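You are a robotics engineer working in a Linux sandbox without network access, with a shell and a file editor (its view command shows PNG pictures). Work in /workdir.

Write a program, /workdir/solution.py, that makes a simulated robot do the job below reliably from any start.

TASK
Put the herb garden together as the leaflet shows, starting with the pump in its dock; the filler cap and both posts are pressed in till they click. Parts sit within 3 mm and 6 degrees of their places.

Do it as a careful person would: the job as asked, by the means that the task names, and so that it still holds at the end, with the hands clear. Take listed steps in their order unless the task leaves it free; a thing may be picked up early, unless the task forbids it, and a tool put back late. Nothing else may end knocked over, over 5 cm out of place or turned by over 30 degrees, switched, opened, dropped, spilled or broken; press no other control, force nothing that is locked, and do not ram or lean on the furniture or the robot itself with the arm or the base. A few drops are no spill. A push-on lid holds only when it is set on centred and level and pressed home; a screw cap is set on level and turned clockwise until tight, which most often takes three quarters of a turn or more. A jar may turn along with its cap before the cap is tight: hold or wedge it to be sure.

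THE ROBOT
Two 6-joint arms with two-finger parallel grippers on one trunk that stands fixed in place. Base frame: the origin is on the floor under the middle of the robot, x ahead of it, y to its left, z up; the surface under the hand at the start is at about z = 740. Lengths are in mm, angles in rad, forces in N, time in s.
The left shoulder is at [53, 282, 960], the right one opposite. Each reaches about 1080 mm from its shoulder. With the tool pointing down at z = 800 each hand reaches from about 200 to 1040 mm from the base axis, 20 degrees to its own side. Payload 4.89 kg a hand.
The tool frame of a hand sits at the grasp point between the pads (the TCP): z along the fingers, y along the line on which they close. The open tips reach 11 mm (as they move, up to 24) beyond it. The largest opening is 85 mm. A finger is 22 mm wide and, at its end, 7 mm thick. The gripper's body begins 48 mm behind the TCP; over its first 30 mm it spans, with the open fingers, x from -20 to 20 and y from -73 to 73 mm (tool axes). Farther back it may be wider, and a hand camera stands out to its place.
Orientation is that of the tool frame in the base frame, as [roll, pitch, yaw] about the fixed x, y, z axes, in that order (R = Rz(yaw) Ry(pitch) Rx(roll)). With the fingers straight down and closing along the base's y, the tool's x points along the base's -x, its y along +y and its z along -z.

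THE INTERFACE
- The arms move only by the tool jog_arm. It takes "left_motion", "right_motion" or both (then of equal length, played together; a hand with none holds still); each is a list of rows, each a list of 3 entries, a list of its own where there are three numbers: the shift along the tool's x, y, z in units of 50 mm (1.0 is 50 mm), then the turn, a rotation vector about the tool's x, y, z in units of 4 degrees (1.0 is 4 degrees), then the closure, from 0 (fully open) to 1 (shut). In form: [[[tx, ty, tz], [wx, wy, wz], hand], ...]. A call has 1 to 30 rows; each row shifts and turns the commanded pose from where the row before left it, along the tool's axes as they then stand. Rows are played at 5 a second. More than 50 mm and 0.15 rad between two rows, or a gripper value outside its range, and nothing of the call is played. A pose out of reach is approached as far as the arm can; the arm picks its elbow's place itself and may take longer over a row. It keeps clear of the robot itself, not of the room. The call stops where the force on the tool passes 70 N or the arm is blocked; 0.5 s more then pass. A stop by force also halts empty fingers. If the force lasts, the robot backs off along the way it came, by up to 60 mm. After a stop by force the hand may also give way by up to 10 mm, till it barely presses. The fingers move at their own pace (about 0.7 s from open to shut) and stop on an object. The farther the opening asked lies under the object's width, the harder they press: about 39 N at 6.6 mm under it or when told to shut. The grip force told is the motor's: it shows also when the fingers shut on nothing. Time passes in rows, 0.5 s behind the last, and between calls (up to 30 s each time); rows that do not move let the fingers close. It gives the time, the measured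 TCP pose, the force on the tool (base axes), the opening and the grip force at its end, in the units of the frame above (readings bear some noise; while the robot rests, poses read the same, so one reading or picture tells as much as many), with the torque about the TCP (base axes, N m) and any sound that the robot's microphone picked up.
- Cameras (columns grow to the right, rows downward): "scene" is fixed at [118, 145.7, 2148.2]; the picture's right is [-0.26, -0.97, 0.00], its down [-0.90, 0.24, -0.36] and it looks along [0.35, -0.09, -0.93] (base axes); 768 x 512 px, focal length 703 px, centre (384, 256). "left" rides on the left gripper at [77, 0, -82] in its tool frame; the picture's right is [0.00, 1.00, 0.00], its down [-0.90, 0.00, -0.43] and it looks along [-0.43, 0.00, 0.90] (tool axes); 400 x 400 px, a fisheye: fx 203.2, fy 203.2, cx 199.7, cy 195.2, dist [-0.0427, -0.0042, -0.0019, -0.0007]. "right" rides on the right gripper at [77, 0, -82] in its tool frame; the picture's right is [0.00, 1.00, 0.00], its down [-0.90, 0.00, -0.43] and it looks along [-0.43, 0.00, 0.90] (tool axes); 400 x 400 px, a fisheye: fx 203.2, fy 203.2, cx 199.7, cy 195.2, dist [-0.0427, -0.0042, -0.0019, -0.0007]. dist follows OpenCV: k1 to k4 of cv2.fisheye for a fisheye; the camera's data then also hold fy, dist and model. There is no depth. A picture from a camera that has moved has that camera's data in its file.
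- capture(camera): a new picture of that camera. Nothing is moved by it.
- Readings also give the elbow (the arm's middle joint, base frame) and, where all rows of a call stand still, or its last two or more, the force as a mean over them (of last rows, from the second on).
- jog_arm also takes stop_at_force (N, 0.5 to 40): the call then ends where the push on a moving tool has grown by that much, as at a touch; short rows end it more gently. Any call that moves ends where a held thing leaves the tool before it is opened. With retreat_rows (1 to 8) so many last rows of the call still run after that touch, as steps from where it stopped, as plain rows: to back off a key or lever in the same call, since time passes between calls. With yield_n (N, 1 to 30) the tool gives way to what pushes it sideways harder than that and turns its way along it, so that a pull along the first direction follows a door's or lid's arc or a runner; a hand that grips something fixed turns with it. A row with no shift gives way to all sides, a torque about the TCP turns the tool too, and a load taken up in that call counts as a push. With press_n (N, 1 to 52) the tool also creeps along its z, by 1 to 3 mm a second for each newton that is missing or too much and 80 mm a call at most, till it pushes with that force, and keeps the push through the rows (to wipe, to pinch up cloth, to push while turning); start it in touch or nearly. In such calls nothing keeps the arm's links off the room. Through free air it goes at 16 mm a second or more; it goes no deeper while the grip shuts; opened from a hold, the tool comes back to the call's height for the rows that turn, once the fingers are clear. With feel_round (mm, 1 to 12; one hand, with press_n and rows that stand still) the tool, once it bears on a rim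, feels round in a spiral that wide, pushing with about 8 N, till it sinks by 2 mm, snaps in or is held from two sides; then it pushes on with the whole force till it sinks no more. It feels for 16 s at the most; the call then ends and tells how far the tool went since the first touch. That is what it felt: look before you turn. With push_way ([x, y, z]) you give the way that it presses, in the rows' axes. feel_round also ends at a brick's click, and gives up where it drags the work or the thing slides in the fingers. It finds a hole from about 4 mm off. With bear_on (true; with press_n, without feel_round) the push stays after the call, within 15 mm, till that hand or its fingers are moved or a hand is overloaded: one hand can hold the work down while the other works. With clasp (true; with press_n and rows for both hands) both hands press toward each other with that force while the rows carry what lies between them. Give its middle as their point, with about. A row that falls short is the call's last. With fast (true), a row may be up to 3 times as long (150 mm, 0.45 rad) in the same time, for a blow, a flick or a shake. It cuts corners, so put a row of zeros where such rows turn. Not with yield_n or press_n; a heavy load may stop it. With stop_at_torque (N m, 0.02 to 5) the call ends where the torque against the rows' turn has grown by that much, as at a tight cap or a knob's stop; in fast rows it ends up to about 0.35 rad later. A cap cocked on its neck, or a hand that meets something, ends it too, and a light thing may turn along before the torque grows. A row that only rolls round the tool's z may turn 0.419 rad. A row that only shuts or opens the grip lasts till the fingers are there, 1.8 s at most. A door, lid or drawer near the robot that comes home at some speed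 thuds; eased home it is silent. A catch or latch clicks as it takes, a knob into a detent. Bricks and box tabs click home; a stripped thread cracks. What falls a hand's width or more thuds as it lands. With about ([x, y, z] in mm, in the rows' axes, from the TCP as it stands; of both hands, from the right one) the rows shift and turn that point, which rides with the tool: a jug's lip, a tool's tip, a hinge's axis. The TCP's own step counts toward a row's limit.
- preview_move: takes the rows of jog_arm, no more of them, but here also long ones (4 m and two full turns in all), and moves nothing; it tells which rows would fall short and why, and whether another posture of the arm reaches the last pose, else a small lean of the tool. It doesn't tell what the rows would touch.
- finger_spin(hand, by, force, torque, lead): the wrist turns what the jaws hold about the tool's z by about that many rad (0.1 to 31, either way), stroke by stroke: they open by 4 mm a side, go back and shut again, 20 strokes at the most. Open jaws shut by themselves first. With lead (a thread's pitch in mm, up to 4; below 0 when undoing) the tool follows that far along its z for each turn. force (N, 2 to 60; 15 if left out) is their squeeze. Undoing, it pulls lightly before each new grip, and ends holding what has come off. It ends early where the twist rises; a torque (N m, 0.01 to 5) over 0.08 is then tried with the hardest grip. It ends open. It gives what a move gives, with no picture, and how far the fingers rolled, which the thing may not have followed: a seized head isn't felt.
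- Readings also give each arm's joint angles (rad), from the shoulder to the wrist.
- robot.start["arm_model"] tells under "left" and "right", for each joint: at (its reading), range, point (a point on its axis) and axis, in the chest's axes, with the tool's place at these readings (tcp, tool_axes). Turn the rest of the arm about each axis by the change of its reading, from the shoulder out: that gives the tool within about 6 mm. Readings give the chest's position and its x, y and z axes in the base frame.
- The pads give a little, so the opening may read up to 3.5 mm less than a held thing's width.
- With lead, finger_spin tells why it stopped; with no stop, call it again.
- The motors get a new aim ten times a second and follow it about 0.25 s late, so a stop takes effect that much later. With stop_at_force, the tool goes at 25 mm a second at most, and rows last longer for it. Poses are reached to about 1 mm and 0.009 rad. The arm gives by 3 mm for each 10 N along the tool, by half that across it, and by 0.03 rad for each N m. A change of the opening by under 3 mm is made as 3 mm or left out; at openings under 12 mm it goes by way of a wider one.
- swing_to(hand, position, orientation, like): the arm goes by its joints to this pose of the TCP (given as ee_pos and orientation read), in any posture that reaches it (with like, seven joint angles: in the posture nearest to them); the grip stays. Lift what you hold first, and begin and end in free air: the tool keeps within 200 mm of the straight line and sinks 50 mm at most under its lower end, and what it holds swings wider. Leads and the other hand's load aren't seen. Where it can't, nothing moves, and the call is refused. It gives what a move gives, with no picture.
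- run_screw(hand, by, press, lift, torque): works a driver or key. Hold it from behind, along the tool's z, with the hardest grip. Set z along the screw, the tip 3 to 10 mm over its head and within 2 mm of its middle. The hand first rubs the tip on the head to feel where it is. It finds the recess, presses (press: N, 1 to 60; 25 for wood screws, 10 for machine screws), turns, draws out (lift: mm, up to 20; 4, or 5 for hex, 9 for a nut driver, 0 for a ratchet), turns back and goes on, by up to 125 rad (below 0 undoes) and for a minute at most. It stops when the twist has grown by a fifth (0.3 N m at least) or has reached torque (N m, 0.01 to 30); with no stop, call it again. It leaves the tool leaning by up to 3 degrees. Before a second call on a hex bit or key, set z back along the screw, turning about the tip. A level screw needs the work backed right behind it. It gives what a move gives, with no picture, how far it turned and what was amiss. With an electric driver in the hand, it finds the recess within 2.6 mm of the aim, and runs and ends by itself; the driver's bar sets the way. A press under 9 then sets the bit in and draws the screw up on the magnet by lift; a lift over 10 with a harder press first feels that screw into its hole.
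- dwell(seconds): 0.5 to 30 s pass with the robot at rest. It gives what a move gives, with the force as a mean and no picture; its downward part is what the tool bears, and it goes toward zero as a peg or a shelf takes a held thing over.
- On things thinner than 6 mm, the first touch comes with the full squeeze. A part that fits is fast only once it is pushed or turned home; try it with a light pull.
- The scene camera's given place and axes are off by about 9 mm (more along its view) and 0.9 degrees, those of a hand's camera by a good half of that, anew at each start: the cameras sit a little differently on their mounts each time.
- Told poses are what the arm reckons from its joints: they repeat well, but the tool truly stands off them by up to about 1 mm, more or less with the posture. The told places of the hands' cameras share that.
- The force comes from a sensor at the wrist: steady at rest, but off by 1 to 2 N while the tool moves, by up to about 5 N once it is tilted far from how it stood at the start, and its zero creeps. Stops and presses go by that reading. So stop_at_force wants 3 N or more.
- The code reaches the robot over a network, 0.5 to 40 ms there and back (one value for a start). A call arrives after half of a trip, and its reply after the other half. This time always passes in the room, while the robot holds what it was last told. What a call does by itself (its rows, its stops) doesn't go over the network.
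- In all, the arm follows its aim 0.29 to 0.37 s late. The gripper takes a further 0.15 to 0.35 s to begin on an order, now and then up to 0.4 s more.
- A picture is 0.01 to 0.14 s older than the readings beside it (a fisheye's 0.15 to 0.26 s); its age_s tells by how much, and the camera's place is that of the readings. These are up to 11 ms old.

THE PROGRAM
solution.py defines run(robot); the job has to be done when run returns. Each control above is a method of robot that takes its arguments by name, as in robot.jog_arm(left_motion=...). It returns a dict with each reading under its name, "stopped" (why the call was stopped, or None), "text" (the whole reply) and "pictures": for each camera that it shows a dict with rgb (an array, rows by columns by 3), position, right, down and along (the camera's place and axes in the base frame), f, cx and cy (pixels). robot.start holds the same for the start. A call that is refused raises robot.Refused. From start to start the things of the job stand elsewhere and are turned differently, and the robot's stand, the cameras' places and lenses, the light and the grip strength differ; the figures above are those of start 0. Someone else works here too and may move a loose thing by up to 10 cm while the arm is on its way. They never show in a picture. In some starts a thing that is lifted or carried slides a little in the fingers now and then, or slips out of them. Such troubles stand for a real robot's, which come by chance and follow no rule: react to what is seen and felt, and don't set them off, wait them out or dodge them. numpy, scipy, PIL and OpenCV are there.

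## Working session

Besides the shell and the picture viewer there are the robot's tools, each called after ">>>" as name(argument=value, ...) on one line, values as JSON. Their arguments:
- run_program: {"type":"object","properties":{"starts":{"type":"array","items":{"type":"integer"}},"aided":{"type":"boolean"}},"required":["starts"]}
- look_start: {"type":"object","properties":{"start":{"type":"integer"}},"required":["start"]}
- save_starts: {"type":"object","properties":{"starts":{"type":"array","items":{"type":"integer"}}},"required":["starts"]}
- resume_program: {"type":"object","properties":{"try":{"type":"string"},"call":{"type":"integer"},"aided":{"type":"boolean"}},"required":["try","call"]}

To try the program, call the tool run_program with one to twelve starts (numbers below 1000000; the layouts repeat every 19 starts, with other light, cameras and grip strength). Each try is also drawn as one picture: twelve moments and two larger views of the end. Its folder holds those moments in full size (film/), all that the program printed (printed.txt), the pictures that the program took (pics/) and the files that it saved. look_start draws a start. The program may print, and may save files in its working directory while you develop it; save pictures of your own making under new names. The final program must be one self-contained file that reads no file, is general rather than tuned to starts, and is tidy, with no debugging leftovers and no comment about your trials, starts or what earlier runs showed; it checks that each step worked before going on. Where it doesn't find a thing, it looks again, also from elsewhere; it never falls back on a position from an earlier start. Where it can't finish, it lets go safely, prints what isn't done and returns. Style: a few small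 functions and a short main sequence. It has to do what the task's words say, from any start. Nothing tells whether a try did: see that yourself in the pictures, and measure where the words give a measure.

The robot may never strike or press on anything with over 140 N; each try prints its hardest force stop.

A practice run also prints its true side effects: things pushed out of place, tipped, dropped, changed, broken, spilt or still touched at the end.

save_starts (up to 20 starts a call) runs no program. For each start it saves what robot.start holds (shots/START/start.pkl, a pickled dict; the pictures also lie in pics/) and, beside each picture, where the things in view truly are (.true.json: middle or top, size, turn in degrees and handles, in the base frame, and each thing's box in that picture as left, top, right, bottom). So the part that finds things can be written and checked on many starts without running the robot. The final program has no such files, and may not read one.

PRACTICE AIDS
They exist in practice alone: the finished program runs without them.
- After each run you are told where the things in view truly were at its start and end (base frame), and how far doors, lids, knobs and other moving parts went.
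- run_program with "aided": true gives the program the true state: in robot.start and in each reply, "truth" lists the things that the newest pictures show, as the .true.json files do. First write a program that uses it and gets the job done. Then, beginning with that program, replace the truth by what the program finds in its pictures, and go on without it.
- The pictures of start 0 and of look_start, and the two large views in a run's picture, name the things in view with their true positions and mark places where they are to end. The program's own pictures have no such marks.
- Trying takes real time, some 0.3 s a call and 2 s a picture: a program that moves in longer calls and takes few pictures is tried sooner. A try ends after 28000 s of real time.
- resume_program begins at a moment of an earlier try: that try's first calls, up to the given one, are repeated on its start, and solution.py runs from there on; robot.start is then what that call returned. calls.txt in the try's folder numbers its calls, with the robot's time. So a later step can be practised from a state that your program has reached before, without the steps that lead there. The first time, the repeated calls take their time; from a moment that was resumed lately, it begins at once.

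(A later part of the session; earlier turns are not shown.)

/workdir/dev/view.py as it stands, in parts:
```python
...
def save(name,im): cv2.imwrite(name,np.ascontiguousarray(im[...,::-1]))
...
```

```bash
cd /workdir && cat src/e_plan.py; ls runs/024_start503 runs/024_start503/film; cat dev/trace.py
```

```text
# ---------------------------------------------------------------- planning

BLOCKED = 1000  # the cost from which a pose can't be taken


def outside(a, b):
    """The distance from a corner region, given the distances beyond its two sides; inside it is negative."""
    return np.sqrt(np.maximum(a, 0) ** 2 + np.maximum(b, 0) ** 2) + np.minimum(np.maximum(a, b), 0)


def beside(points, body):
    """How far the points, seen from above, lie outside the body."""
    x, y, length, width, _, corner = body
    return outside(abs(points[..., 0] - x) - (length - corner), abs(points[..., 1] - y) - (width - corner)) - corner


def clearances(things, centres, radii=0):
    """For each set of balls, the least distance to each of the things."""
    result, flat = [], centres.reshape(-1, 3).T.astype(np.float32)
    for thing in things:
        into = inv(thing.pose).astype(np.float32)
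        local = (into[:3, :3] @ flat + into[:3, 3:]).T
        distances = [outside(beside(local, body), abs(local[:, 2] - body[4] / 2) - body[4] / 2) for body in thing.kind.bodies]
        result.append((np.min(distances, 0).reshape(centres.shape[:-1]) - radii).min(-1))
    return np.stack(result, -1)


def risk(hand, poses, opening, things, comfort=4, load=np.zeros((0, 3)), travel=162):
    """How tight these tool poses are, in room, in reach and in the wrist's travel."""
    arm, spare, _, twist = hand.posture(poses)
    balls = np.vstack([gripper(opening), (83, 0, -95, 30), np.c_[load, np.zeros(len(load))]])
    centres = np.concatenate([carry(poses, balls[:, :3]), arm], 1)
    other = Thing(PARKED, frame(*hand.rest[:3, 3] * (1, -1, 1) - 20 * UP))
    room = clearances([*things, other], centres, np.r_[balls[:, 3], 45, 45, [58] * 8])
    cost = 20 * np.exp(-room.clip(0) / comfort).sum(1) + 20 * np.exp(-spare.clip(0) / 20) + (twist / 110) ** 2
    excess = np.max([1 - room.min(1), 4 - spare, abs(twist) - travel], 0)
    return cost + (excess > 0) * BLOCKED * (1 + excess / 10)


def lean(tools):
    return angle(tools[..., :3, 2], -UP)


def overhead(poses, kind):
    """The poses straight above these from which a hand travels with such a part."""
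    return raised(poses, np.maximum(kind.entry + 30, 880 - poses[..., 2, 3]))


def withdrawn(poses, by):
    """The poses that far up along the way that leads out from between the fingers."""
    way = by * unit(UP - poses[..., 2:3, 1] * poses[..., :3, 1])
    return frame(*way.T) @ poses


def work_risk(hand, poses, thing, opening, things):
    """The risk of gripping or releasing the thing at these tool poses and of rising from there."""
    above = risk(hand, overhead(poses, thing.kind), opening, things)
    if thing.fallen:
        above = np.maximum(above, risk(hand, withdrawn(poses, 45), opening, things))
    return risk(hand, poses, opening, things + [thing]) + above + lean(poses) / 5


@cache
def grasps(kind, grip):
    """Tool poses in the part's frame that have this grip on it; those of a row differ by one of the part's turns."""
    if grip.ends:
        yaw, roll = combinations(grip.yaws, (90, -90))
        poses = frame(*grip.at, grip.width / 2, yaw, 0, roll) @ frame(z=grip.tips + 11)
    else:
        righting = grip is not kind.grip
        yaw, pitch = combinations(grip.yaws, range(-170, 181, 10) if righting else range(-60, 61, 10))
        cos, sin = np.cos(np.radians(pitch)), np.sin(np.radians(pitch))
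        corner = 11 * (abs(cos) + abs(sin))
        outward = righting * np.sign(sin.round(2)) * (corner + 2.5 - min(kind.grip.width, 32) / 2).clip(0)
        height = np.where(cos > -0.1, grip.tips + corner, 0.68 * kind.height - corner)
        poses = frame(*grip.at, height, yaw) @ frame(outward, pitch=pitch)
    return frame(yaw=kind.turns) @ (poses @ DOWN @ frame(z=11 - tip(grip.width)))[:, None]


def release(hand, kind, grip, hold, goal, others):
    """The best tool pose in which a part, held like this, is at the goal."""
    tools, placed = goal @ frame(yaw=kind.turns) @ inv(hold), Thing(kind, goal)
    return tools[work_risk(hand, tools, placed, placed.opening(grip), others).argmin()]


class Site:
    """A part at some pose, with the cost of each grasp of each hand there."""

    def __init__(self, hands, thing, grips, others):
        self.kind, self.pose, self.costs = thing.kind, thing.pose, {}
        for grip in grips:
            tools, usual = thing.pose @ grasps(thing.kind, grip), grip is thing.kind.grip
            steep = (lean(tools) < 70) & (not (usual and thing.fallen))
            repeats = sum(10 * np.exp(-2 * norm(tools[..., :3, :3] - tool[:3, :3], axis=(2, 3))) for tool in thing.tried)
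            for hand in hands:
                costs = np.full(steep.shape, 100. * BLOCKED)
                if steep.any():
                    costs[steep] = work_risk(hand, tools[steep], thing, thing.opening(grip), others)
                self.costs[hand, grip] = costs + repeats + grip.doubt + 5 * (not usual)
        self.least = min(costs.min() for costs in self.costs.values())


@dataclass
class Way:
    """How a thing is taken, and where it goes."""
    cost: float = BLOCKED
    hand: Hand = None
    grip: Grip = None
    grasp: np.ndarray = None  # the tool's pose in the thing's frame
    goal: np.ndarray = None


def plan(start, end):
    """The best way from one site to another; it has no hand where there is none."""
    best = Way()
    for (hand, grip), costs in start.costs.items():
        crossing = 12 * (hand.out * start.pose[1, 3] < hand.out * end.pose[1, 3] - 50)
        totals = costs + end.costs[hand, grip].min(1, keepdims=True) + crossing
        if totals.min() < best.cost:
            best = Way(totals.min(), hand, grip, grasps(start.kind, grip).reshape(-1, 4, 4)[totals.argmin()], end.pose)
    return best


def journey(hands, thing, goal, spots, grips, others):
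    """The first way of the easiest journey to the goal, which may lead by spots from the given groups."""
    start, end = (Site(hands, part, grips, others) for part in (thing, Thing(thing.kind, goal)))
    best, onward = plan(start, end), {end: 0}
    for number, group in enumerate(spots):
        if best.cost <= max(start.least, 90 if number else 50):
            break
        for spot in group:
            site = Site(hands, Thing(thing.kind, spot), grips, others)
            settles = np.isclose(spot[2, 2], LEANING[2, 2])
            onward[site] = 60 if settles else min(np.hypot(plan(site, later).cost, cost) for later, cost in onward.items())
            way = plan(start, site)
            best = min(best, replace(way, cost=np.hypot(way.cost, onward[site]) + 10), key=lambda way: way.cost)
    return best


def tightness(hands, thing, others):
    """The cost of the easiest grasp of any kind."""
    return Site(hands, thing, thing.kind.grips, others).least


def nudges(thing, others):
    """Ways to shift the thing with the finger tips, from on top or from behind: its new pose, their way, and their doubt."""
    def beyond(way, by):
        ray = middle(thing.kind, thing.pose) + way * np.arange(200)[:, None]
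        return ray[np.argmax(clearances([thing], ray[:, None])[:, 0] > 0)] + by * way

    points = carry(raised(thing.pose, 4), thing.shape[:, :3])
    guides = [other.pose[:3, 0] for other in others if other.kind.name in ('tank', 'tray') and clearances([other], points) < 20]
    axes = unit(np.array([thing.pose[:3, 2 if thing.fallen else 0] + (1e-3, 0, 0), *guides]) * (1, 1, 0))
    for way in carry(frame(yaw=range(0, 360, 90)), axes).reshape(-1, 3):
        top, behind = beyond(UP, -6), beyond(-way, 14) - 4 * UP
        for length in (30, 60, 100, 150):
            room = clearances(others, points + np.linspace(0, way * length, 12)[:, None])
            if (room >= room[0].clip(None, 1) - 1).all():
                pose, askew = frame(*way * length) @ thing.pose, abs(np.sin(np.radians(2 * angle(way, axes[0]))))
                yield pose, np.linspace(top, top + way * length, 3), length / 5 + 100 * thing.kind.round
                yield pose, np.linspace(behind, behind + way * (length + 7), 3), length / 5 + 40 * askew


def viewpoint(hand, spot, distance, side, like, things):
    """A tool pose, turned much like the given one, whose camera sees the spot from about that far and from that side."""
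    heading, slant = numbers(like @ DOWN)[3:5]
    yaw, pitch, aside, farther = combinations(range(-180, 180, 30), range(-40, 21, 10), (5, 15, 25, 35), (0, 20, 45, 80, 130))
    poses = frame(yaw=heading + yaw, pitch=pitch) @ DOWN
    cameras = poses @ hand.mount @ frame(roll=aside)
    poses[:, :3, 3] = spot - cameras[:, :3, 2] * (distance + farther[:, None]) - cameras[:, :3, 3]
    costs = 0.5 * angle(cameras[:, :3, 2], -side) + 0.1 * farther + 0.04 * abs(yaw) + 0.1 * abs(pitch - slant)
    for count in (150, len(poses)):
        best = np.argsort(costs)[:count]
        totals = costs[best] + risk(hand, poses[best], 85, things, 10)
        if totals.min() < costs[best].max():
            break
    if totals.min() >= BLOCKED:
        raise Trouble(f'the {hand.side} camera has no free view')
    return poses[best[totals.argmin()]]


def detour(pose, size):
    """A random pose about that much nearer to the robot and, as often as not, upright."""
    x, y, z, yaw, pitch, roll = numbers(pose @ DOWN)
    back, aside, turn = RANDOM.normal(size=3) * size
    tilt = RANDOM.random() < 0.5 or not size
    return frame(x - abs(back), y + 0.7 * aside, z, yaw + turn / 8, pitch * tilt, roll * tilt) @ DOWN


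def route(hand, target, things):
    """Two poses through which the hand and its load get to the target over whatever is in the way."""
    load = np.zeros((0, 3))
    if hand.held:
        points = hand.held.kind.shape[::8, :3]
        load = carry(hand.hold, np.vstack([points, points * (1, 1, 0)]))
    level, least, best = max(hand.aim[2, 3], target[2, 3]), np.inf, None
    trials = [(0, extra) for extra in (0, 25, 50, 75, 110, 150)] + [(size, RANDOM.uniform(0, 180)) for size in range(20, 300)]
    for size, extra in trials:
        if least < max(0.03 * extra, size / 2):
            break
        stops = [raised(detour(end, size), level + extra - end[2, 3]) for end in (hand.aim, target)]
        path = np.array([hand.aim] + hand.path(stops + [target], 15))
        risks = risk(hand, path, max(hand.width, hand.opening), things, 10, load, 178)
        cost = (risks.mean() + risks[3:-3].max(initial=0)) / 2 + 0.03 * (size + extra)
        if cost < least and risks.max() < max(BLOCKED, risks[0] + 50):
            least, best = cost, stops
    if best is None:
        raise Trouble(f'the {hand.side} hand has no free way')
    return best


def touch(hands, points, things):
    """The cost, hand and tool poses with which shut finger tips rest on each of the points in turn."""
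    yaw, pitch = combinations(range(0, 360, 15), range(-60, 61, 15))
    tools = frame(yaw=yaw, pitch=pitch) @ DOWN
    tools = tools @ frame(11 * np.clip(10 * tools[:, 2, 0], -1, 1), 0, -tip(0))
    poses = frame(*np.transpose(points))[:, None] @ tools
    costs = np.array([sum(risk(hand, stop, 0, things) for stop in [*poses, raised(poses[0], 40)]) + lean(tools) / 5 for hand in hands])
    which, best = np.unravel_index(costs.argmin(), costs.shape)
    return costs.min(), hands[which], poses[:, best]
runs/024_start503:
calls.txt
film
film.png
log.pkl
pics
printed.txt
scenes.pkl
solution.py
states.pkl
trace.txt

runs/024_start503/film:
00_0s.png
01_131s.png
02_282s.png
03_514s.png
04_787s.png
05_1006s.png
06_1232s.png
07_1620s.png
08_2079s.png
09_2446s.png
10_2721s.png
11_3050s.png


# ======== development tracing (not part of the final program)
import pickle, time, traceback, sys, glob, os
_NM={'pump':'water pump','light bar':'light bar','filler cap':'filler cap','float stick':'float stick','pellet':'peat pellet','basket':'grow basket','dome':'sprout dome','deck':'grow deck'}
_KINDS={k.name:k for k in (TANK,ROOM,LEAFLET,PUMP,DECK,BASKET,PELLET,DOME,CAP,FLOAT,POST,BAR)}; _KINDS.update(TRAYS); _KN={v:k for k,v in _KINDS.items()}; _KINDS['table, leaflet and freezer']=ROOM
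_T0=time.time(); _CAP=3000; _LOG=[]; _SCENES=[]; _STATES=[]; _TXT=open('trace.txt','w'); _B=[]; _START=int(__import__('re').search(r'start(\d+)',os.getcwd())[1])
np.set_printoptions(precision=1,suppress=True,linewidth=220)
def _say(*a): print(*a,file=_TXT,flush=True)
def _true(reply,kind,p):
    c=[t for t in reply.get('truth') or [] if t['name']==_NM.get(kind.name)]
    return min(c,key=lambda t:norm(np.array(t['centre'])-p)) if c else None
def _err(reply,kind,pose):
    mid=(pose@frame(z=kind.height/2))[:3,3]; t=_true(reply,kind,mid)
    return '-' if t is None else f"true-est {np.array(t['centre'])-mid} tilt {t['tilt']}"+('' if kind.round else f" yaw {(t['yaw']-numbers(pose)[3]+90)%180-90:.1f}")
def _caller():
    f=sys._getframe(2); n=[]
    while f and len(n)<3:
        if not f.f_code.co_name.startswith(('_','<')): n.append(f.f_code.co_name)
        f=f.f_back
    return '/'.join(n[::-1])
def _things(s): return [(_KN[t.kind],t.pose.copy(),t.step and _ALL.index(t.step),t.lost) for t in s.things]
def _pose(k,p): return f'{(p@frame(z=k.height/2))[:3,3]} tilt {angle(p[:3,2],UP):.0f}'
_ALL=list(STEPS); _CALLS=[0]; _LAST=[{}]; _STEP=[None]
def _wrap():
    play,look,read=Hand.play,Hand.look,Hand.read
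    def _play(s,poses,**k):
        held=s.held; t0=s.reply['t']
        if time.time()-_T0>_CAP: raise KeyboardInterrupt
        try: return play(s,poses,**k)
        finally:
            _CALLS[0]+=s.reply['t']!=t0; r=s.reply['stopped']; _LAST[0]=s.reply
            r0=r and ('touch' if 'changed by as much' in r else r[:200])
            _say(f"  #{_CALLS[0]} t{s.reply['t']:.0f} {s.side[0]} {_caller()} n{len(poses)} {numbers(s.pose@DOWN)} lag{(s.pose-poses[-1])[:3,3]} w{s.width:.1f} F{s.force}",(f'HELD {(s.pose@s.hold)[:3,3]} '+_err(s.reply,held.kind,s.pose@s.hold)) if held else '',('STOP '+r0) if r else '',f"HEARD {s.reply['heard']}" if s.reply.get('heard') else '')
    def _look(s):
        r=s.robot.capture(camera=s.side); _CALLS[0]+=1; pic=r['pictures'][s.side]; _LAST[0]=r
        _LOG.append(dict(name=_caller(),call=_CALLS[0],side=s.side,pic=pic,pose=s.pose,width=s.width,truth=r.get('truth'),mount=s.mount,things=_things(_B[0]),step=_STEP[0]))
        _say(f'  #{_CALLS[0]} pic {len(_LOG)-1}'); _B[0]._view=View(s,pic); return _B[0]._view
    Hand.play,Hand.look=_play,_look
    def after(name,note):
        f=getattr(Bench,name)
        def _g(s,*a,**k):
            try: r=f(s,*a,**k)
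            except Trouble as e:
                if not hasattr(e,'said'): _say('TROUBLE',name,e); e.said=1
                raise
            _say(name.upper(),note(s,r,*a)); return r
        setattr(Bench,name,_g)
    init=Bench.__init__
    def _init(s,r):
        if r.start['t']>0: r.start['pictures']=pickle.load(open('/workdir/shots/0/start.pkl','rb'))['pictures']
        init(s,r); _B.append(s); s._t0=r.start['t']; s._m=[h.mount for h in s.hands]
    Bench.__init__=_init
    g=globals(); fit0,refine0=g['fit'],g['hunt']; last=[None]; fits=[]
    def _fit(*a,**k): last[0]=fit0(*a,**k); return last[0]
    def _hunt(kind,*a):
        r=refine0(kind,*a); fits.append(r); _say('HUNT',f'{r[0]:.2f}',r[1] is not None and _pose(kind,r[1])); return r
    g['fit'],g['hunt']=_fit,_hunt
    after('calibrate',lambda s,r,h,t,*a:f"{h.side} {np.round(numbers(inv(s._m[s.hands.index(h)])@h.mount),2).tolist()} {np.round(numbers(t.pose),2).tolist()} "+_err(_LAST[0],t.kind,t.pose))
    after('survey',lambda s,r,h,*a:'\n    '.join(['']+[f'{t.kind.name} {numbers(t.pose)[:4]} '+('LOST' if t.lost is not None else _err(_LAST[0],t.kind,t.pose)) for t in s.things if t.kind in LOOSE_PARTS[h.side] or t.kind is TRAYS[h.side]]))
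    def _conf(s,r,hand,kind,shape,pose,tool):
        q=last[0]; _LOG[-1]['confirm']=(kind.name,shape is kind.shape,pose,q)
        return f"{kind.name} {'part' if shape is kind.shape else 'mate'} {numbers(q)[:4]} moved {(numbers(q)-numbers(pose))} m{score(shape,q,[s._view]):.2f} "+(_err(_LAST[0],kind,q) if shape is kind.shape else '')
    after('locate',_conf)
    after('lower',lambda s,r,h,t,*a:f'{h.held.kind.name} foot-goal {(h.pose@h.hold-t@h.hold)[:3,3]}')
    ov=Bench.overview
    def _ov(s):
        r=s._after=ov(s); _CALLS[0]+=1; return r
    Bench.overview=_ov
    def _leads(s,r,t):
        _SCENES.append((s.before,s._after,t.kind.name,t.lost,[middle(t.kind,p) for p in r])); return f"{len(_SCENES)-1} {[middle(t.kind,p)[:2] for p in r]}"
    after('leads',_leads)
    after('push_home',lambda s,r,*a:''); after('nudge',lambda s,r,*a:r); after('set_aside',lambda s,r,*a:r)
    def _found(s,r,t):
        o=f"{t.kind.name} {_pose(t.kind,t.pose)} m{max(f[0] for f in fits if f[1] is not None and gap(f[1],t.pose)<.01):.2f} {_err(_LAST[0],t.kind,t.pose)}"; fits.clear(); return o
    after('find',_found)
    after('inspect',lambda s,r:f"{numbers(s.bases[TANK].pose)[:4]} lost {[t.kind.name for t in s.things if t.lost is not None]}")
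    after('take',lambda s,r,t,w:f"{t.kind.name} w{w.grip.width} {w.hand.side} pitch {np.degrees(np.arccos(np.clip(-w.grasp[2,2],-1,1))):.0f} plan {w.cost:.0f}")
    after('install',lambda s,r,step:step.kind.name); after('explore',lambda s,r:'')
    inst=Bench.install
    def _inst(s,step):
        _STEP[0]=_ALL.index(step)
        if _STEP[0]>getattr(s,'_until',max(_DROPS.get(_START,[99]))): raise KeyboardInterrupt
        _STATES.append(dict(call=_CALLS[0],t=max(h.reply['t'] for h in s.hands),step=_STEP[0],things=_things(s),hands=[(h.aim,h.opening,h.mount) for h in s.hands],gains=[h.gains for h in s.hands],before=s.before))
        _say(f'STEP {_STEP[0]} {step.kind.name} at call {_CALLS[0]}'); return inst(s,step)
    stock=Bench.take_stock; tries=Counter()
    def _stock(s):   # practice: give a hopeless part up and go on with the rest
        tries[_STEP[0]]+=1
        if _START in _DROPS and _STEP[0] is not None and tries[_STEP[0]]>5 and _ALL[_STEP[0]] in s.open_steps() and _STEP[0]!=1:
            i=_STEP[0]; gone=[i]+([j for j in(i+4,i+8) if j<14] if 2<=i<10 else [18] if i in(16,17) else [])
            _say('TROUBLE SKIPPED',gone)
            for j in gone:
                if _ALL[j] in STEPS: STEPS.remove(_ALL[j])
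            for t in s.things:
                if t.lost is not None or t.fallen:
                    import copy; k=copy.copy(t.kind); _KN[k]=_KN[t.kind]; t.kind,t.lost=k,None
        return stock(s)
    Bench.take_stock=_stock
    Bench.install=_inst
    ex=Bench.explore
    def _ex(s):
        t=s.left.reply['t']
        if not s._t0: return ex(s)
        st=min((x for f in glob.glob(f'/workdir/runs/*_start{_START}/states.pkl') for x in pickle.load(open(f,'rb'))),key=lambda x:abs(x['t']-s._t0))
        s.things=[Thing(_KINDS[k],p,None if i is None else _ALL[i],l) for k,p,i,l in st['things']]; _CALLS[0]=st['call']
        s.bases={t.kind:t for t in s.things if t.kind in (TANK,DECK,ROOM)}; s.before=st.get('before') or s.overview()
        for h,(a,o,m) in zip(s.hands,st['hands']): h.aim,h.opening,h.mount=a,o,m
        for h,g in zip(s.hands,st.get('gains',[])): h.gains=g
        for x in s.things:
            if x.fallen and x.lost is None: x.lost=x.pose
        s._until=st['step']+_MORE
        _say('RESUMED',st['step'],st['t'],t)
    Bench.explore=_ex
    travel=Bench.travel; drops={k:list(v) for k,v in _DROPS.get(_START,{}).items()}; origin={}; put=Bench.put; seat=[False]
    def _put(s,way,goal,into): 
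        seat[0]=into; return put(s,way,goal,into)
    Bench.put=_put
    def _travel(s,hand,*stops):
        i=_STEP[0]
        if hand.held and seat[0] and drops.get(i):   # practice: let go on the way
            seat[0]=False; tries[i]=0; f=drops[i].pop(0); thing=hand.held
            if i in origin and origin[i][0] is hand:
                back=overhead(release(hand,thing.kind,thing.kind.grip,hand.hold,origin[i][1],s.obstacles(thing)),thing.kind)
                with suppress(Trouble): travel(s,hand,back)
                if not hand.held: raise Trouble('it slipped out of the fingers')
            origin.setdefault(i,(hand,thing.pose))
            poses=hand.path([*route(hand,stops[0],s.obstacles(hand.held)),*stops],25); k=max(1,int(len(poses)*f)); poses+=[poses[-1]]*2
            if k>4: hand.play(poses[:k-4][-30:]) if k<=34 else (hand.play(poses[:k-34]),hand.play(poses[k-34:k-4]))
            if k>4: hand.play([poses[k-5]]*2)
            rows=poses[max(k-4,0):k+2]; out=[]; aim=hand.aim; hand.held=None
            for i,p in enumerate(rows):
                d=inv(aim)@p; aim=p
                out.append([list(d[:3,3]/50),list(Rotation.from_matrix(d[:3,:3]).as_rotvec(degrees=True)/4),1 if i<len(rows)-4 else 1-(hand.span+12)/85])
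            hand.read(hand.robot.jog_arm(**{hand.side+'_motion':out})); _CALLS[0]+=1; hand.aim=hand.pose; hand.opening=hand.span+12
            thing.lost=hand.pose@hand.hold; raise Trouble(f'the {thing.kind.name} was let go for practice')
        return travel(s,hand,*stops)
    Bench.travel=_travel
_run=run; _print=print; print=lambda *a,**k:_print(*a,**{"file":_TXT,"flush":True,**k})
def run(robot):
    t0=time.time(); _wrap()
    try: _run(robot)
    except KeyboardInterrupt: pass
    except Exception: _say(traceback.format_exc()); _print("EXC",traceback.format_exc()[-120:])
    if _B: _say('OPEN',[_ALL.index(s) for s in _B[0].open_steps()])
    pickle.dump(_LOG,open('log.pkl','wb')); pickle.dump(_SCENES,open('scenes.pkl','wb')); pickle.dump(_STATES,open('states.pkl','wb')); _say('real',time.time()-t0,'cpu',time.process_time())
```

```bash
cd /workdir && grep -n "STEP 1[0-3]" runs/024_start503/trace.txt; awk '/^STEP 11/{c++} c>=1' runs/024_start503/trace.txt | cut -c1-230 | sed -n 1,175p
```

```text
366:STEP 10 dome at call 267
392:STEP 11 dome at call 287
432:STEP 11 dome at call 318
530:STEP 11 dome at call 399
620:STEP 11 dome at call 474
645:STEP 12 dome at call 493
670:STEP 13 dome at call 512
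744:STEP 13 dome at call 573
818:STEP 13 dome at call 634
893:STEP 13 dome at call 696
964:STEP 13 dome at call 754
1036:STEP 13 dome at call 813
1150:STEP 13 dome at call 908
STEP 11 dome at call 287
  #288 t794 r look_at/travel/move n30 [815.1  53.5 882.3  90.3 -10.3   0.1] lag[-0.4  0.7  0.2] w85.1 F[-0.7  0.2  0. ]   
  #289 pic 66
LOCATE dome mate [817.  -34.3 777.  -90. ] moved [0.1 1.2 0.  0.  0.  0. ] m0.87 
  #290 t798 r look_at/travel/move n16 [ 759.2 -373.3  838.3   60.1  -10.2   -0.2] lag[ 0.1  0.3 -0.6] w85.1 F[-0.2  0.4 -0.4]   
  #291 pic 67
LOCATE dome part [ 717.1 -450.1  744.     0. ] moved [1.  0.7 0.  0.  0.  0. ] m1.00 -
  #292 t803 r take/travel/move n18 [ 715.5 -449.   811.6  -30.   -10.1   -0.1] lag[-0.   0.2 -0.2] w55.0 F[ 0.1  0.8 -0.4]   
  #293 t806 r bring/take/creep n11 [ 715.  -448.7  776.8  -30.   -10.1   -0.1] lag[-0.5  0.5 -0.5] w55.0 F[-0.2  0.6  0. ]   
  #294 t808 r bring/take/grip n1 [ 714.9 -448.7  777.2  -30.   -10.1   -0. ] lag[-0.5  0.4  0.1] w41.9 F[-0.2  0.7 -0.3]   
  #295 t809 r bring/take/move n7 [ 714.8 -448.8  879.4  -30.    -9.9    0. ] lag[-0.4  0.1 -0.6] w31.4 F[ 0.  -0.2 -0.6] HELD [ 717.  -450.1  846.2] - STOP stopped in row 6 (right hand): the held thing left the tool; the commanded
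TROUBLE take the dome slipped out of the fingers
Looking again, as the dome slipped out of the fingers.
  #296 t811 r run/let_go/grip n1 [ 715.1 -448.9  879.8  -30.    -9.9    0. ] lag[ 0.3 -0.1  0.4] w41.3 F[ 0.2  0.3 -0.6]   
  #297 t812 r run/let_go/move n4 [ 715.1 -449.   940.1  -30.    -9.9    0. ] lag[ 0.2 -0.2  0.6] w41.3 F[ 0.   0.4 -1.1]   
  #298 t816 r travel/park/move n16 [ 370.1 -399.9 1080.4   -0.2   -0.    -0. ] lag[0.1 0.1 0.4] w41.3 F[-0.1  0.3 -0.4]   
  #299 t822 l look_at/travel/move n21 [791.8  -5.1 974.9 -89.8 -10.    0. ] lag[-0.4  0.1 -2. ] w85.1 F[0.1 0.6 0.1]   
  #300 pic 68
  #301 t826 l look_at/travel/move n20 [746.1 -94.9 975.6  29.9  -9.9  -0.1] lag[ 0.5  0.  -1.3] w85.1 F[0.3 0.3 0. ]   
  #302 pic 69
  #303 t831 l look_at/travel/move n19 [794.5 -57.4 984.9 120.    9.8  -0.3] lag[ 0.3 -0.2 -1.3] w85.1 F[-0.5  0.1  0.5]   
  #304 pic 70
INSPECT [795.5 -62.8 740.  -90.5] lost ['dome']
  #305 t838 l overview/park/move n24 [ 369.7  399.8 1080.    -0.1    0.2    0.2] lag[-0.3 -0.2  0. ] w85.1 F[ 0.5  0.4 -0.4]   
LEADS 1 [array([ 706.7, -432.1])]
  #307 t844 r look_at/travel/move n19 [ 790.1 -280.7  899.    59.9   20.2   -0.1] lag[-0.3  0.3 -0.3] w85.1 F[0.  0.3 0.7]   
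  #308 pic 71
  #309 t848 r look_at/travel/move n17 [ 663.7 -430.4  932.6    0.1  -10.1    0.1] lag[-0.2  0.2 -0.1] w85.1 F[-0.2  0.7 -1. ]   
  #310 pic 72
  #311 t850 r look_at/travel/move n9 [ 825.7 -428.6  950.4    0.1    0.2    0. ] lag[-0.4  0.5 -0.4] w85.1 F[-0.5  0.2 -0.1]   
  #312 pic 73
HUNT 0.90 [ 721.8 -425.8  760.4] tilt 0
  #313 t865 r look_at/travel/move n21 [ 723.3 -449.1  841.   -89.9  -19.8    0.1] lag[ 0.4 -0.1  0. ] w85.1 F[-0.1  0.6  0.4]   
  #314 pic 74
  #315 t870 r look_at/travel/move n23 [ 750.6 -407.   878.1   29.7  -39.8    0.1] lag[0.4 0.4 0.2] w85.1 F[-0.3  0.7 -0.8]   
  #316 pic 75
  #317 t874 r look_at/travel/move n15 [ 823.4 -423.9  828.     0.2   -0.2    0. ] lag[ 0.2  0.1 -0.7] w85.1 F[-0.5  0.4 -0.5]   
  #318 pic 76
HUNT 0.98 [ 721.8 -425.3  761.6] tilt 0
FIND dome [ 721.8 -425.3  761.6] tilt 0 m0.98 -
STEP 11 dome at call 318
  #319 t886 r look_at/travel/move n19 [816.3  53.4 881.1  89.7  -9.9   0.3] lag[-0.4  0.7 -1. ] w85.1 F[-0.8 -0.2 -0.7]   
  #320 pic 77
LOCATE dome mate [817.1 -34.3 777.  -90.3] moved [-0.5  1.4  0.   0.   0.   0. ] m0.85 
  #321 t890 r look_at/travel/move n16 [ 744.  -352.7  824.5   72.2   -0.    -0.1] lag[0.1 0.2 0.1] w85.1 F[-0.2  0.6  0. ]   
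  #322 pic 78
LOCATE dome part [ 721.9 -424.8  744.1   82.1] moved [0.1 0.4 0.  0.  0.  0. ] m1.00 -
  #323 t892 r take/travel/move n7 [ 721.9 -425.1  811.    72.3   -0.    -0.1] lag[-0.  -0.3  0.1] w55.0 F[-0.5  0.4 -0.2]   
  #324 t895 r bring/take/creep n11 [ 722.3 -424.9  775.5   72.2   -0.    -0.1] lag[ 0.4 -0.1 -0.2] w55.0 F[-0.7  0.  -0.2]   
  #325 t897 r bring/take/grip n1 [ 722.1 -424.9  776.2   72.1   -0.    -0.1] lag[ 0.1 -0.1  0.5] w41.3 F[-0.6  0.  -0.2]   
  #326 t899 r bring/take/move n7 [ 722.  -424.7  879.8   72.1   -0.    -0.1] lag[-0.1  0.2 -0.2] w41.3 F[-0.6  0.3 -0.6] HELD [ 722.1 -424.7  847.7] -  
TAKE dome w45 right pitch 0 plan 26
  #327 t904 r put/travel/move n23 [818.3 -34.7 881.8  59.7  -0.2   0.2] lag[ 1.2 -0.4 -0.6] w40.0 F[-0.7  0.4 -0.2] HELD [818.3 -34.5 849.7] -  
  #328 t906 r put/lower/move n4 [818.3 -34.4 874.6  59.7   0.2   0.1] lag[ 1.2 -0.1 -0.8] w40.0 F[-0.6  0.2 -0.4] HELD [818.2 -34.4 842.5] -  
  #329 t912 r put/lower/creep n26 [816.3 -33.4 841.8  59.7   0.2   0.1] lag[0.3 0.7 1.4] w40.0 F[-0.3  0.4 -0.1] HELD [816.2 -33.4 809.7] -  
LOWER dome foot-goal [-0.9  0.8 -5.6]
  #330 t913 r bring/put/grip n1 [816.2 -33.3 841.8  59.7   0.2   0.1] lag[0.1 0.6 1. ] w54.7 F[-0.7  0.5 -0.3]   
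  #331 t914 r bring/put/move n4 [815.5 -33.  896.8  59.7   0.2   0.1] lag[-0.7  0.7 -0.4] w54.7 F[-0.5  0.  -0.4]   
  #332 t917 r push_home/travel/move n11 [817.2 -33.5 889.7  14.9  -0.2  -0.1] lag[0.1 0.8 0.4] w39.7 F[-0.5  0.3 -0.1]   
  #333 t923 r install/push_home/creep n25 [817.  -33.6 866.1  14.9  -0.1  -0.1] lag[-0.1  0.7 -0.7] w39.7 F[-0.9  0.4 -0.2]   
  #334 t924 r install/push_home/move n4 [816.4 -34.1 914.6  14.9  -0.1  -0.1] lag[-0.7  0.2  0.3] w39.7 F[-0.7  0.5 -0.7]   
TROUBLE push_home the dome does not go home
Looking again, as the dome does not go home.
  #335 t926 r run/let_go/grip n1 [816.4 -34.1 914.5  14.9  -0.1  -0.1] lag[-0.5  0.1  0.1] w49.6 F[-0.7  0.6 -0.6]   
  #336 t927 r run/let_go/move n4 [816.9 -34.  974.1  14.9  -0.1  -0.1] lag[ 0.2  0.2 -0.3] w49.6 F[-0.8 -0.2 -0.7]   
  #337 t932 r travel/park/move n21 [ 369.4 -399.  1080.6   -0.1   -0.1   -0.1] lag[-0.6  1.   0.6] w49.6 F[-0.8  0.3  0.1]   
  #338 t937 l look_at/travel/move n20 [799.4  86.5 974.1  90.   10.2   0. ] lag[ 0.6 -0.1  0.2] w85.1 F[-0.6  0.6  0. ]   
  #339 pic 79
  #340 t942 l look_at/travel/move n23 [743.5 -36.4 976.6 -29.9  -9.9   0.2] lag[-0.2  0.2 -0.3] w85.1 F[0.1 0.7 0.5]   
  #341 pic 80
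  #342 t948 l look_at/travel/move n27 [795.5 -57.8 986.2 120.   10.    0.1] lag[ 0.6 -0.6 -0. ] w85.1 F[-1.  -0.2 -0.2]   HEARD thud, thud
  #343 pic 81
INSPECT [795.4 -62.7 740.  -90.5] lost ['dome']
  #344 t955 l overview/park/move n24 [ 370.5  399.6 1079.7    0.1   -0.     0. ] lag[ 0.5 -0.4 -0.3] w85.1 F[-0.4  0.9 -0.2]   
LEADS 2 [array([ 704. , -435.7])]
  #346 t961 r look_at/travel/move n19 [ 787.4 -284.8  898.2   59.7   20.2   -0. ] lag[-0.4 -0.2 -1.1] w85.1 F[-0.6  0.4  0.3]   
  #347 pic 82
  #348 t964 r look_at/travel/move n16 [ 661.1 -434.6  933.     0.2   -9.9   -0.2] lag[-0.2 -0.4  0.3] w85.1 F[ 0.   0.9 -0.5]   
  #349 pic 83
  #350 t969 r look_at/travel/move n18 [ 701.6 -406.7  949.6   90.     0.1    0.1] lag[-0.4 -0.2 -0.3] w85.1 F[-0.9  0.  -0.9]   
  #351 pic 84
HUNT 0.38 [ 548.2 -472.3  758.5] tilt 0
  #352 t983 r look_at/travel/move n13 [ 603.  -374.5  808.    60.    10.     0.2] lag[ 0.4  0.1 -0.1] w85.1 F[-0.5  0.5  0.2]   
  #353 pic 85
  #354 t986 r look_at/travel/move n15 [ 561.2 -471.5  822.8    0.1   -9.9    0.2] lag[-0.3 -0.1  0.3] w85.1 F[-0.3  0.6 -1. ]   
  #355 pic 86
  #356 t992 r look_at/travel/move n21 [ 540.8 -461.   822.5  119.7   -9.9   -0.2] lag[-0.1  0.2  0. ] w85.1 F[-0.5 -0.5  0.1]   
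  #357 pic 87
HUNT 0.42 [ 554.5 -469.6  763.6] tilt 90
  #358 t1006 r travel/park/move n28 [ 370.2 -399.5 1080.3    0.2   -0.    -0.2] lag[0.2 0.5 0.3] w85.1 F[-0.5  0.4 -0.5]   
  #359 t1011 l look_at/travel/move n21 [820.9 108.8 929.5  89.9   9.9   0.1] lag[ 0.5 -0.3  0.4] w85.1 F[-0.2  1.  -0.1]   
  #360 pic 88
  #361 t1016 l look_at/travel/move n23 [773.7 -12.1 933.8 -29.9 -10.3   0.2] lag[-0.3  0.3  0.2] w85.1 F[-0.2  1.2  0.3]   
  #362 pic 89
  #363 t1022 l look_at/travel/move n23 [819.9 -24.6 940.1  89.9  10.1   0.2] lag[ 0.2  0.4 -0.4] w85.1 F[-0.8  0.3  0.7]   
  #364 pic 90
HUNT 0.45 [973.9 -63.6 768.5] tilt 47
  #365 t1034 l look_at/travel/move n11 [918.8  39.1 887.5 120.   19.7  -0.1] lag[0.7 0.1 0.3] w85.1 F[-0.5  0.9  0.1]   
  #366 pic 91
  #367 t1041 l look_at/travel/move n30 [ 742.2    1.2 1021.6   -1.9  -40.     0.2] lag[-0.1  0.2  0.1] w85.1 F[ 0.9  0.  -0.6]   
  #368 t1043 l look_at/travel/move n8 [929.9 -67.  929.3  -0.1 -40.1  -0. ] lag[ 0.5 -0.3  0.3] w85.1 F[ 1.9 -0.2 -0.9]   
  #369 pic 92
  #370 t1050 l look_at/travel/move n30 [ 722.6 -109.1  969.3 -152.3   -1.6    0.2] lag[-0.4 -0.2  0.6] w85.1 F[0.1 0.2 0.1]   
  #371 t1053 l look_at/travel/move n9 [ 901.8  -60.9  863.4 -179.8   19.9    0.3] lag[-0.  -0.   0.4] w85.1 F[ 0.6  0.4 -0.3]   
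  #372 pic 93
HUNT 0.45 [977.1 -65.8 768.8] tilt 53
  #373 t1067 l look_at/travel/move n30 [ 726.4   90.5 1203.1  -39.8   -0.     0.2] lag[1.1 0.  0.2] w85.1 F[-0.2  0.7  0. ]   
  #374 t1073 l look_at/travel/move n26 [ 820.9  156.5 1060.4   90.2   10.1   -0.1] lag[ 0.1 -0.1 -0.4] w85.1 F[-0.6  0.3  0.2]   
  #375 pic 94
  #376 t1078 l look_at/travel/move n23 [ 713.3   23.2 1055.2  -29.9  -10.1   -0. ] lag[0.2 0.5 0.5] w85.1 F[0.5 0.4 0.3]   
  #377 pic 95
  #378 t1081 l look_at/travel/move n11 [ 772.5  -36.8 1099.1   -0.2  -19.7   -0.1] lag[ 0.8  0.8 -0.5] w85.1 F[ 0.4 -0.3 -0.1]   
  #379 pic 96
HUNT 0.59 [976.5 -64.5 768.4] tilt 56
  #380 t1098 l look_at/travel/move n28 [902.3  69.9 870.  120.   19.9  -0.1] lag[-0.3  0.2 -0.3] w85.1 F[-0.2  0.3  0. ]   
  #381 pic 97
  #382 t1106 l look_at/travel/move n30 [932.7 -67.1 929.7   0.  -39.8   0.1] lag[0.7 0.5 0.8] w85.1 F[ 0.6 -0.4  0.7]   
  #383 t1107 l look_at/travel/move n2 [932.6 -67.  929.    0.  -39.8   0.1] lag[0.6 0.6 0.1] w85.1 F[ 1.  -0.4  0.3]   
  #384 pic 98
  #385 t1114 l look_at/travel/move n30 [920.4  37.8 886.6 120.2  20.2   0.1] lag[-0.3 -0.3 -0.6] w85.1 F[-0.6  1.   0.1]   
  #386 t1115 l look_at/travel/move n2 [921.5  38.1 886.7 120.2  20.3   0. ] lag[ 0.8 -0.  -0.5] w85.1 F[-0.3  0.7 -0.5]   
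  #387 pic 99
HUNT 0.37 [978.1 -67.7 765.4] tilt 67
  #388 t1125 l look_at/travel/move n15 [ 821.2  203.5 1022.8   89.9   20.     0.1] lag[ 0.4 -0.  -0.5] w85.1 F[-0.4  1.1 -0.2]   
  #389 pic 100
  #390 t1130 l look_at/travel/move n20 [ 698.5  -36.8 1055.1   -0.   -10.     0.1] lag[-0.   0.1  0.4] w85.1 F[ 1.1  0.5 -0.9]   
  #391 pic 101
  #392 t1136 l look_at/travel/move n25 [ 800.8    0.  1076.4  120.1   20.1    0.1] lag[0.2 0.3 0. ] w85.1 F[-1.   1.  -0.3]   
  #393 pic 102
HUNT 0.42 [681.2  47.6 759.9] tilt 90
  #394 t1150 l look_at/travel/move n16 [684.6 153.9 811.1  90.1  10.   -0.1] lag[ 0.4  0.3 -0.4] w85.1 F[-0.7  1.1  0. ]   
  #395 pic 103
  #396 t1154 l look_at/travel/move n21 [688.3  44.9 823.8  -0.1 -10.1   0.1] lag[ 0.1 -0.1 -0.6] w85.1 F[ 0.3  0.5 -0.4]   
  #397 pic 104
  #398 t1160 l look_at/travel/move n23 [663.1  84.2 850.8 119.8 -20.1   0.3] lag[-0.2 -0.1  0. ] w85.1 F[ 0.6 -0.2  0.5]   
  #399 pic 105
HUNT 0.31 [677.7  90.8 743.2] tilt 92
FIND dome [977.1 -65.8 768.8] tilt 53 m0.45 -
STEP 11 dome at call 399
SET_ASIDE False
  #400 t1177 l travel/park/move n28 [ 369.3  400.4 1079.     0.1   -0.1   -0.2] lag[-0.7  0.4 -1. ] w85.1 F[-0.1 -0.1  0.3]   
  #401 t1184 r nudge/travel/move n30 [ 979.2 -110.9  849.  -120.2   45.    -0.1] lag[ 0.3 -0.7 -0.6] w0.0 F[-0.8 -0.3 -0.7]   
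  #402 t1186 r nudge/travel/move n3 [ 979.3 -110.9  814.3 -120.2   44.9   -0.2] lag[ 0.4 -0.7 -0.3] w0.0 F[-0.3 -0.3 -0.1]   
  #403 t1190 r next_way/nudge/creep n19 [ 979.  -110.7  789.8 -120.2   44.9   -0.2] lag[ 0.1 -0.5  0.2] w0.0 F[-0.3 -0.2 -0.1]   
  #404 t1197 r next_way/nudge/creep n29 [ 954.    45.1  789.8 -120.2   44.9   -0.2] lag[2.3 0.7 0.2] w0.0 F[-0.5 -0.6 -0.8]   
  #405 t1199 r next_way/nudge/move n4 [ 953.8   45.2  850.1 -120.2   44.9   -0.2] lag[1.4 0.6 0.4] w0.0 F[-0.3 -0.2 -0.7]   
NUDGE True
TROUBLE install no hand could bring the dome to its seat
Looking again, as no hand could bring the dome to its seat.
  #406 t1200 r run/let_go/grip n1 [ 953.8   45.2  850.  -120.2   44.9   -0.2] lag[1.  0.4 0.2] w9.9 F[-0.6 -0.2 -0.8]   
  #407 t1202 r run/let_go/move n4 [ 953.7   45.2  909.7 -120.2   44.9   -0.2] lag[ 0.6  0.3 -0.2] w9.9 F[-0.5 -0.1 -0.9]   
  #408 t1208 r travel/park/move n30 [ 369.6 -399.  1078.1    0.     0.1    0.1] lag[-0.4  1.  -1.9] w9.9 F[-0.3  0.4 -0.4]   
  #409 t1209 r travel/park/move n1 [ 369.  -399.8 1079.     0.     0.1    0.2] lag[-1.   0.2 -1. ] w9.9 F[-0.3  0.1 -0.4]   
  #410 t1214 l look_at/travel/move n20 [797.9  86.5 973.9  90.   10.1   0.1] lag[-0.8 -0.2 -0. ] w85.1 F[-0.3  0.4  0.8]   
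  #411 pic 106
  #412 t1219 l look_at/travel/move n23 [743.3 -36.9 976.3 -30.   -9.8   0.1] lag[-0.2 -0.4 -0.6] w85.1 F[ 0.6  0.4 -0.2]   
  #413 pic 107
  #414 t1225 l look_at/travel/move n27 [794.6 -57.8 986.2 120.   10.    0.2] lag[-0.2 -0.6 -0. ] w85.1 F[0.2 0.5 0.4]   
  #415 pic 108
INSPECT [795.2 -62.7 740.  -90.5] lost ['dome']
  #416 t1232 l overview/park/move n24 [ 370.6  400.  1079.7    0.2   -0.1   -0.2] lag[ 0.6  0.  -0.3] w85.1 F[0.  0.6 0.4]   
LEADS 3 [array([ 703.8, -436.3])]
  #418 t1238 r look_at/travel/move n19 [ 830.3 -360.1  928.4   29.9    9.8   -0.1] lag[-0.5 -0.5  1. ] w85.1 F[-0.2  0.2 -0.2]   
  #419 pic 109
  #420 t1242 r look_at/travel/move n15 [ 667.6 -414.3  933.1  -29.8  -10.1    0.2] lag[ 0.  -0.6  0.4] w85.1 F[-0.1  0.5 -0.9]   
  #421 pic 110
  #422 t1247 r look_at/travel/move n22 [ 702.5 -407.3  950.4   90.1   -0.    -0.2] lag[ 0.7 -0.1  0.5] w85.1 F[-1.1  0.3  0.1]   
  #423 pic 111
HUNT 0.49 [975.7 -72.5 763. ] tilt 31
  #424 t1262 r look_at/travel/move n30 [ 898.  -149.1  949.7 -108.8   16.5    0. ] lag[ 0.1 -0.6 -0.3] w85.1 F[-0.9 -0.1 -0.6]   
  #425 t1266 r look_at/travel/move n12 [ 938.7  -95.9  810.7 -149.9   20.     0.3] lag[ 0.2 -1.  -1.1] w85.1 F[-0.8  0.3 -1. ]   
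  #426 pic 112
  #427 t1273 r look_at/travel/move n30 [980.6 -77.  902.   -0.1 -33.2  -0.3] lag[ 0.4 -0.2 -0.5] w85.1 F[ 0.5  0.9 -1. ]   
  #428 t1274 r look_at/travel/move n3 [999.2 -71.  897.7  -0.2 -40.1  -0. ] lag[-0.1 -0.5 -0.1] w85.1 F[ 0.7  0.7 -1.2]   
  #429 pic 113
```

```bash
cd /workdir && ls runs/024_start503/pics | sed -n 1,400p | tr '\n' ' ' | cut -c1-3000; sed -n 322,346p runs/024_start503/calls.txt | cut -c1-260
```

```text
000_left.json 000_left.png 000_right.json 000_right.png 000_scene.json 000_scene.png 003_left.json 003_left.png 006_left.json 006_left.png 008_left.json 008_left.png 011_left.json 011_left.png 014_left.json 014_left.png 016_left.json 016_left.png 019_left.json 019_left.png 021_left.json 021_left.png 025_right.json 025_right.png 028_right.json 028_right.png 030_right.json 030_right.png 033_right.json 033_right.png 035_right.json 035_right.png 038_right.json 038_right.png 040_right.json 040_right.png 043_right.json 043_right.png 045_right.json 045_right.png 048_right.json 048_right.png 051_scene.json 051_scene.png 053_left.json 053_left.png 069_right.json 069_right.png 071_right.json 071_right.png 083_left.json 083_left.png 085_left.json 085_left.png 088_left.json 088_left.png 090_scene.json 090_scene.png 092_left.json 092_left.png 094_left.json 094_left.png 097_left.json 097_left.png 101_right.json 101_right.png 103_right.json 103_right.png 106_right.json 106_right.png 109_right.json 109_right.png 111_right.json 111_right.png 123_right.json 123_right.png 125_scene.json 125_scene.png 128_left.json 128_left.png 131_left.json 131_left.png 144_left.json 144_left.png 147_right.json 147_right.png 150_right.json 150_right.png 152_right.json 152_right.png 154_right.json 154_right.png 156_scene.json 156_scene.png 158_right.json 158_right.png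 160_right.json 160_right.png 172_right.json 172_right.png 174_scene.json 174_scene.png 176_right.json 176_right.png 178_right.json 178_right.png 190_right.json 190_right.png 192_scene.json 192_scene.png 194_right.json 194_right.png 196_right.json 196_right.png 208_right.json 208_right.png 210_scene.json 210_scene.png 212_right.json 212_right.png 214_right.json 214_right.png 226_right.json 226_right.png 228_scene.json 228_scene.png 230_right.json 230_right.png 232_right.json 232_right.png 244_right.json 244_right.png 247_scene.json 247_scene.png 249_right.json 249_right.png 251_right.json 251_right.png 263_right.json 263_right.png 265_scene.json 265_scene.png 267_right.json 267_right.png 269_right.json 269_right.png 281_right.json 281_right.png 283_scene.json 283_scene.png 285_right.json 285_right.png 287_right.json 287_right.png 298_right.json 298_right.png 301_scene.json 301_scene.png 304_right.json 304_right.png 306_right.json 306_right.png 322_scene.json 322_scene.png 324_right.json 324_right.png 326_right.json 326_right.png 335_left.json 335_left.png 337_left.json 337_left.png 340_left.json 340_left.png 342_scene.json 342_scene.png 344_right.json 344_right.png 346_right.json 346_right.png 348_right.json 348_right.png 350_right.json 350_right.png 352_right.json 352_right.png 354_right.json 354_right.png 357_right.json 357_right.png 359_right.json 359_right.png 377_left.json 377_left.png 379_left.json 379_left.png 381_left.json 381_left.png 383_scene.json 383_scene.png 385_right.json 385_right.png 387_right.json 387_right.png 389_right.json 389_right.png 391_right.json 391_right.png 393_right.json 393_right.png 395_r
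322 889.9 s capture
323 892.0 s jog_arm
324 894.8 s jog_arm
325 896.9 s jog_arm
326 899.0 s jog_arm
327 904.3 s jog_arm
328 905.7 s jog_arm
329 911.6 s jog_arm
330 912.9 s jog_arm
331 914.3 s jog_arm
332 917.2 s jog_arm
333 922.9 s jog_arm
334 924.3 s jog_arm
335 925.6 s jog_arm
336 927.0 s jog_arm
337 932.1 s jog_arm
338 936.8 s jog_arm
339 936.8 s capture
340 942.1 s jog_arm
341 942.1 s capture
342 948.3 s jog_arm
343 948.3 s capture
344 955.4 s jog_arm
345 955.5 s capture
346 960.6 s jog_arm
```

```bash
cd /workdir && cp solution.py tmp/solution_024.py && cat > solution.py <<'EOF'
def run(robot):
    def jog(rows, **k):
        r = robot.jog_arm(right_motion=rows, **k)
        print(r['right_ee_pos'], r['right_grip_width'], r['right_grasp_force'], r['stopped'], r.get('heard'))
        robot.capture(camera='right')
    robot.capture(camera='right')
    Z = [0, 0, 0]
    jog([[[0, 0, 0.04], Z, 1]] * 20 + [[Z, Z, 1]] * 2, stop_at_force=9)
    jog([[Z, Z, 1 - 55 / 85]])
    jog([[[0, 0, -0.55], Z, 1 - 55 / 85]] * 2 + [[Z, Z, 1 - 55 / 85]] * 2)
    jog([[Z, Z, 1 - 65 / 85]])
    jog([[Z, Z, 0]])
EOF
```

```text
(no output)
```

>>> resume_program(try="024_start503", call=327)

```text
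start 503: the program ran to its end; ended at 915 s after 11 calls; force stops 0; side effects: none; picture: runs/025_start503/film.png
truly, at the start (base frame, mm): water pump middle [612.0, 373.0, 769.0], turned 3.0 degrees; grow deck middle [750.0, 208.0, 760.0], turned 3.0 degrees; grow basket middle [631.0, -343.0, 768.0], turned -98.0 degrees; peat pellet middle [659.0, -429.0, 771.0], turned -80.0 degrees; sprout dome middle [640.0, -479.0, 761.0], turned -90.0 degrees; grow basket middle [720.0, -303.0, 768.0], turned -90.0 degrees; peat pellet middle [720.0, -363.0, 771.0], turned 107.0 degrees; sprout dome middle [717.0, -451.0, 761.0], turned 95.0 degrees; grow basket middle [815.0, -300.0, 768.0], turned 109.0 degrees; peat pellet middle [797.0, -423.0, 771.0], turned -4.0 degrees; sprout dome middle [800.0, -479.0, 761.0], turned -90.0 degrees; grow basket middle [900.0, -323.0, 768.0], turned 175.0 degrees; peat pellet middle [880.0, -391.0, 771.0], turned -90.0 degrees; sprout dome middle [866.0, -506.0, 761.0], turned -108.0 degrees; float stick middle [745.0, 401.0, 784.0], turned -165.0 degrees; light bar middle [744.0, 327.0, 752.0], turned 3.0 degrees
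truly, at the end (base frame, mm): water pump middle [806.0, -190.0, 772.0], turned 0.0 degrees; grow deck middle [795.0, -63.0, 816.0], turned -90.0 degrees; grow basket middle [817.0, 21.0, 801.0], turned -48.0 degrees; peat pellet middle [817.0, 20.0, 807.0], turned 11.0 degrees; sprout dome middle [817.0, 21.0, 833.0], turned -13.0 degrees; grow basket middle [817.0, -35.0, 801.0], turned 27.0 degrees; peat pellet middle [818.0, -34.0, 807.0], turned 177.0 degrees; sprout dome middle [817.0, -34.0, 833.0], turned 98.0 degrees; grow basket middle [817.0, -92.0, 801.0], turned 158.0 degrees; peat pellet middle [819.0, -92.0, 807.0], turned 96.0 degrees; sprout dome middle [800.0, -479.0, 761.0], turned -90.0 degrees; grow basket middle [818.0, -148.0, 801.0], turned -135.0 degrees; peat pellet middle [818.0, -148.0, 807.0], turned -10.0 degrees; sprout dome middle [866.0, -506.0, 761.0], turned -108.0 degrees; float stick middle [745.0, 401.0, 784.0], turned -165.0 degrees; light bar middle [744.0, 327.0, 752.0], turned 3.0 degrees
[818.3, -34.5, 842.1] 40.0 34.4 None None
[818.7, -34.5, 841.5] 54.7 0.1 None None
[818.5, -34.4, 896.8] 54.7 0.1 None None
[818.5, -34.4, 896.8] 64.6 0.1 None None
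[818.5, -34.4, 896.8] 85.1 0.1 None None
```

```bash
cd /workdir && ls runs/025_start503/pics | tail -20; python - <<'EOF'
from PIL import Image
import glob
fs=sorted(glob.glob('runs/025_start503/pics/*_right.png'))[-6:]
print(fs)
im=Image.new('RGB',(1800,1200))
for i,f in enumerate(fs):
    im.paste(Image.open(f).resize((600,600)),(600*(i%3),600*(i//3)))
im.save('/tmp/a.png')
EOF
```

```text
371_right.json
371_right.png
373_right.json
373_right.png
375_right.json
375_right.png
377_right.json
377_right.png
379_right.json
379_right.png
381_right.json
381_right.png
['runs/025_start503/pics/371_right.png', 'runs/025_start503/pics/373_right.png', 'runs/025_start503/pics/375_right.png', 'runs/025_start503/pics/377_right.png', 'runs/025_start503/pics/379_right.png', 'runs/025_start503/pics/381_right.png']
```

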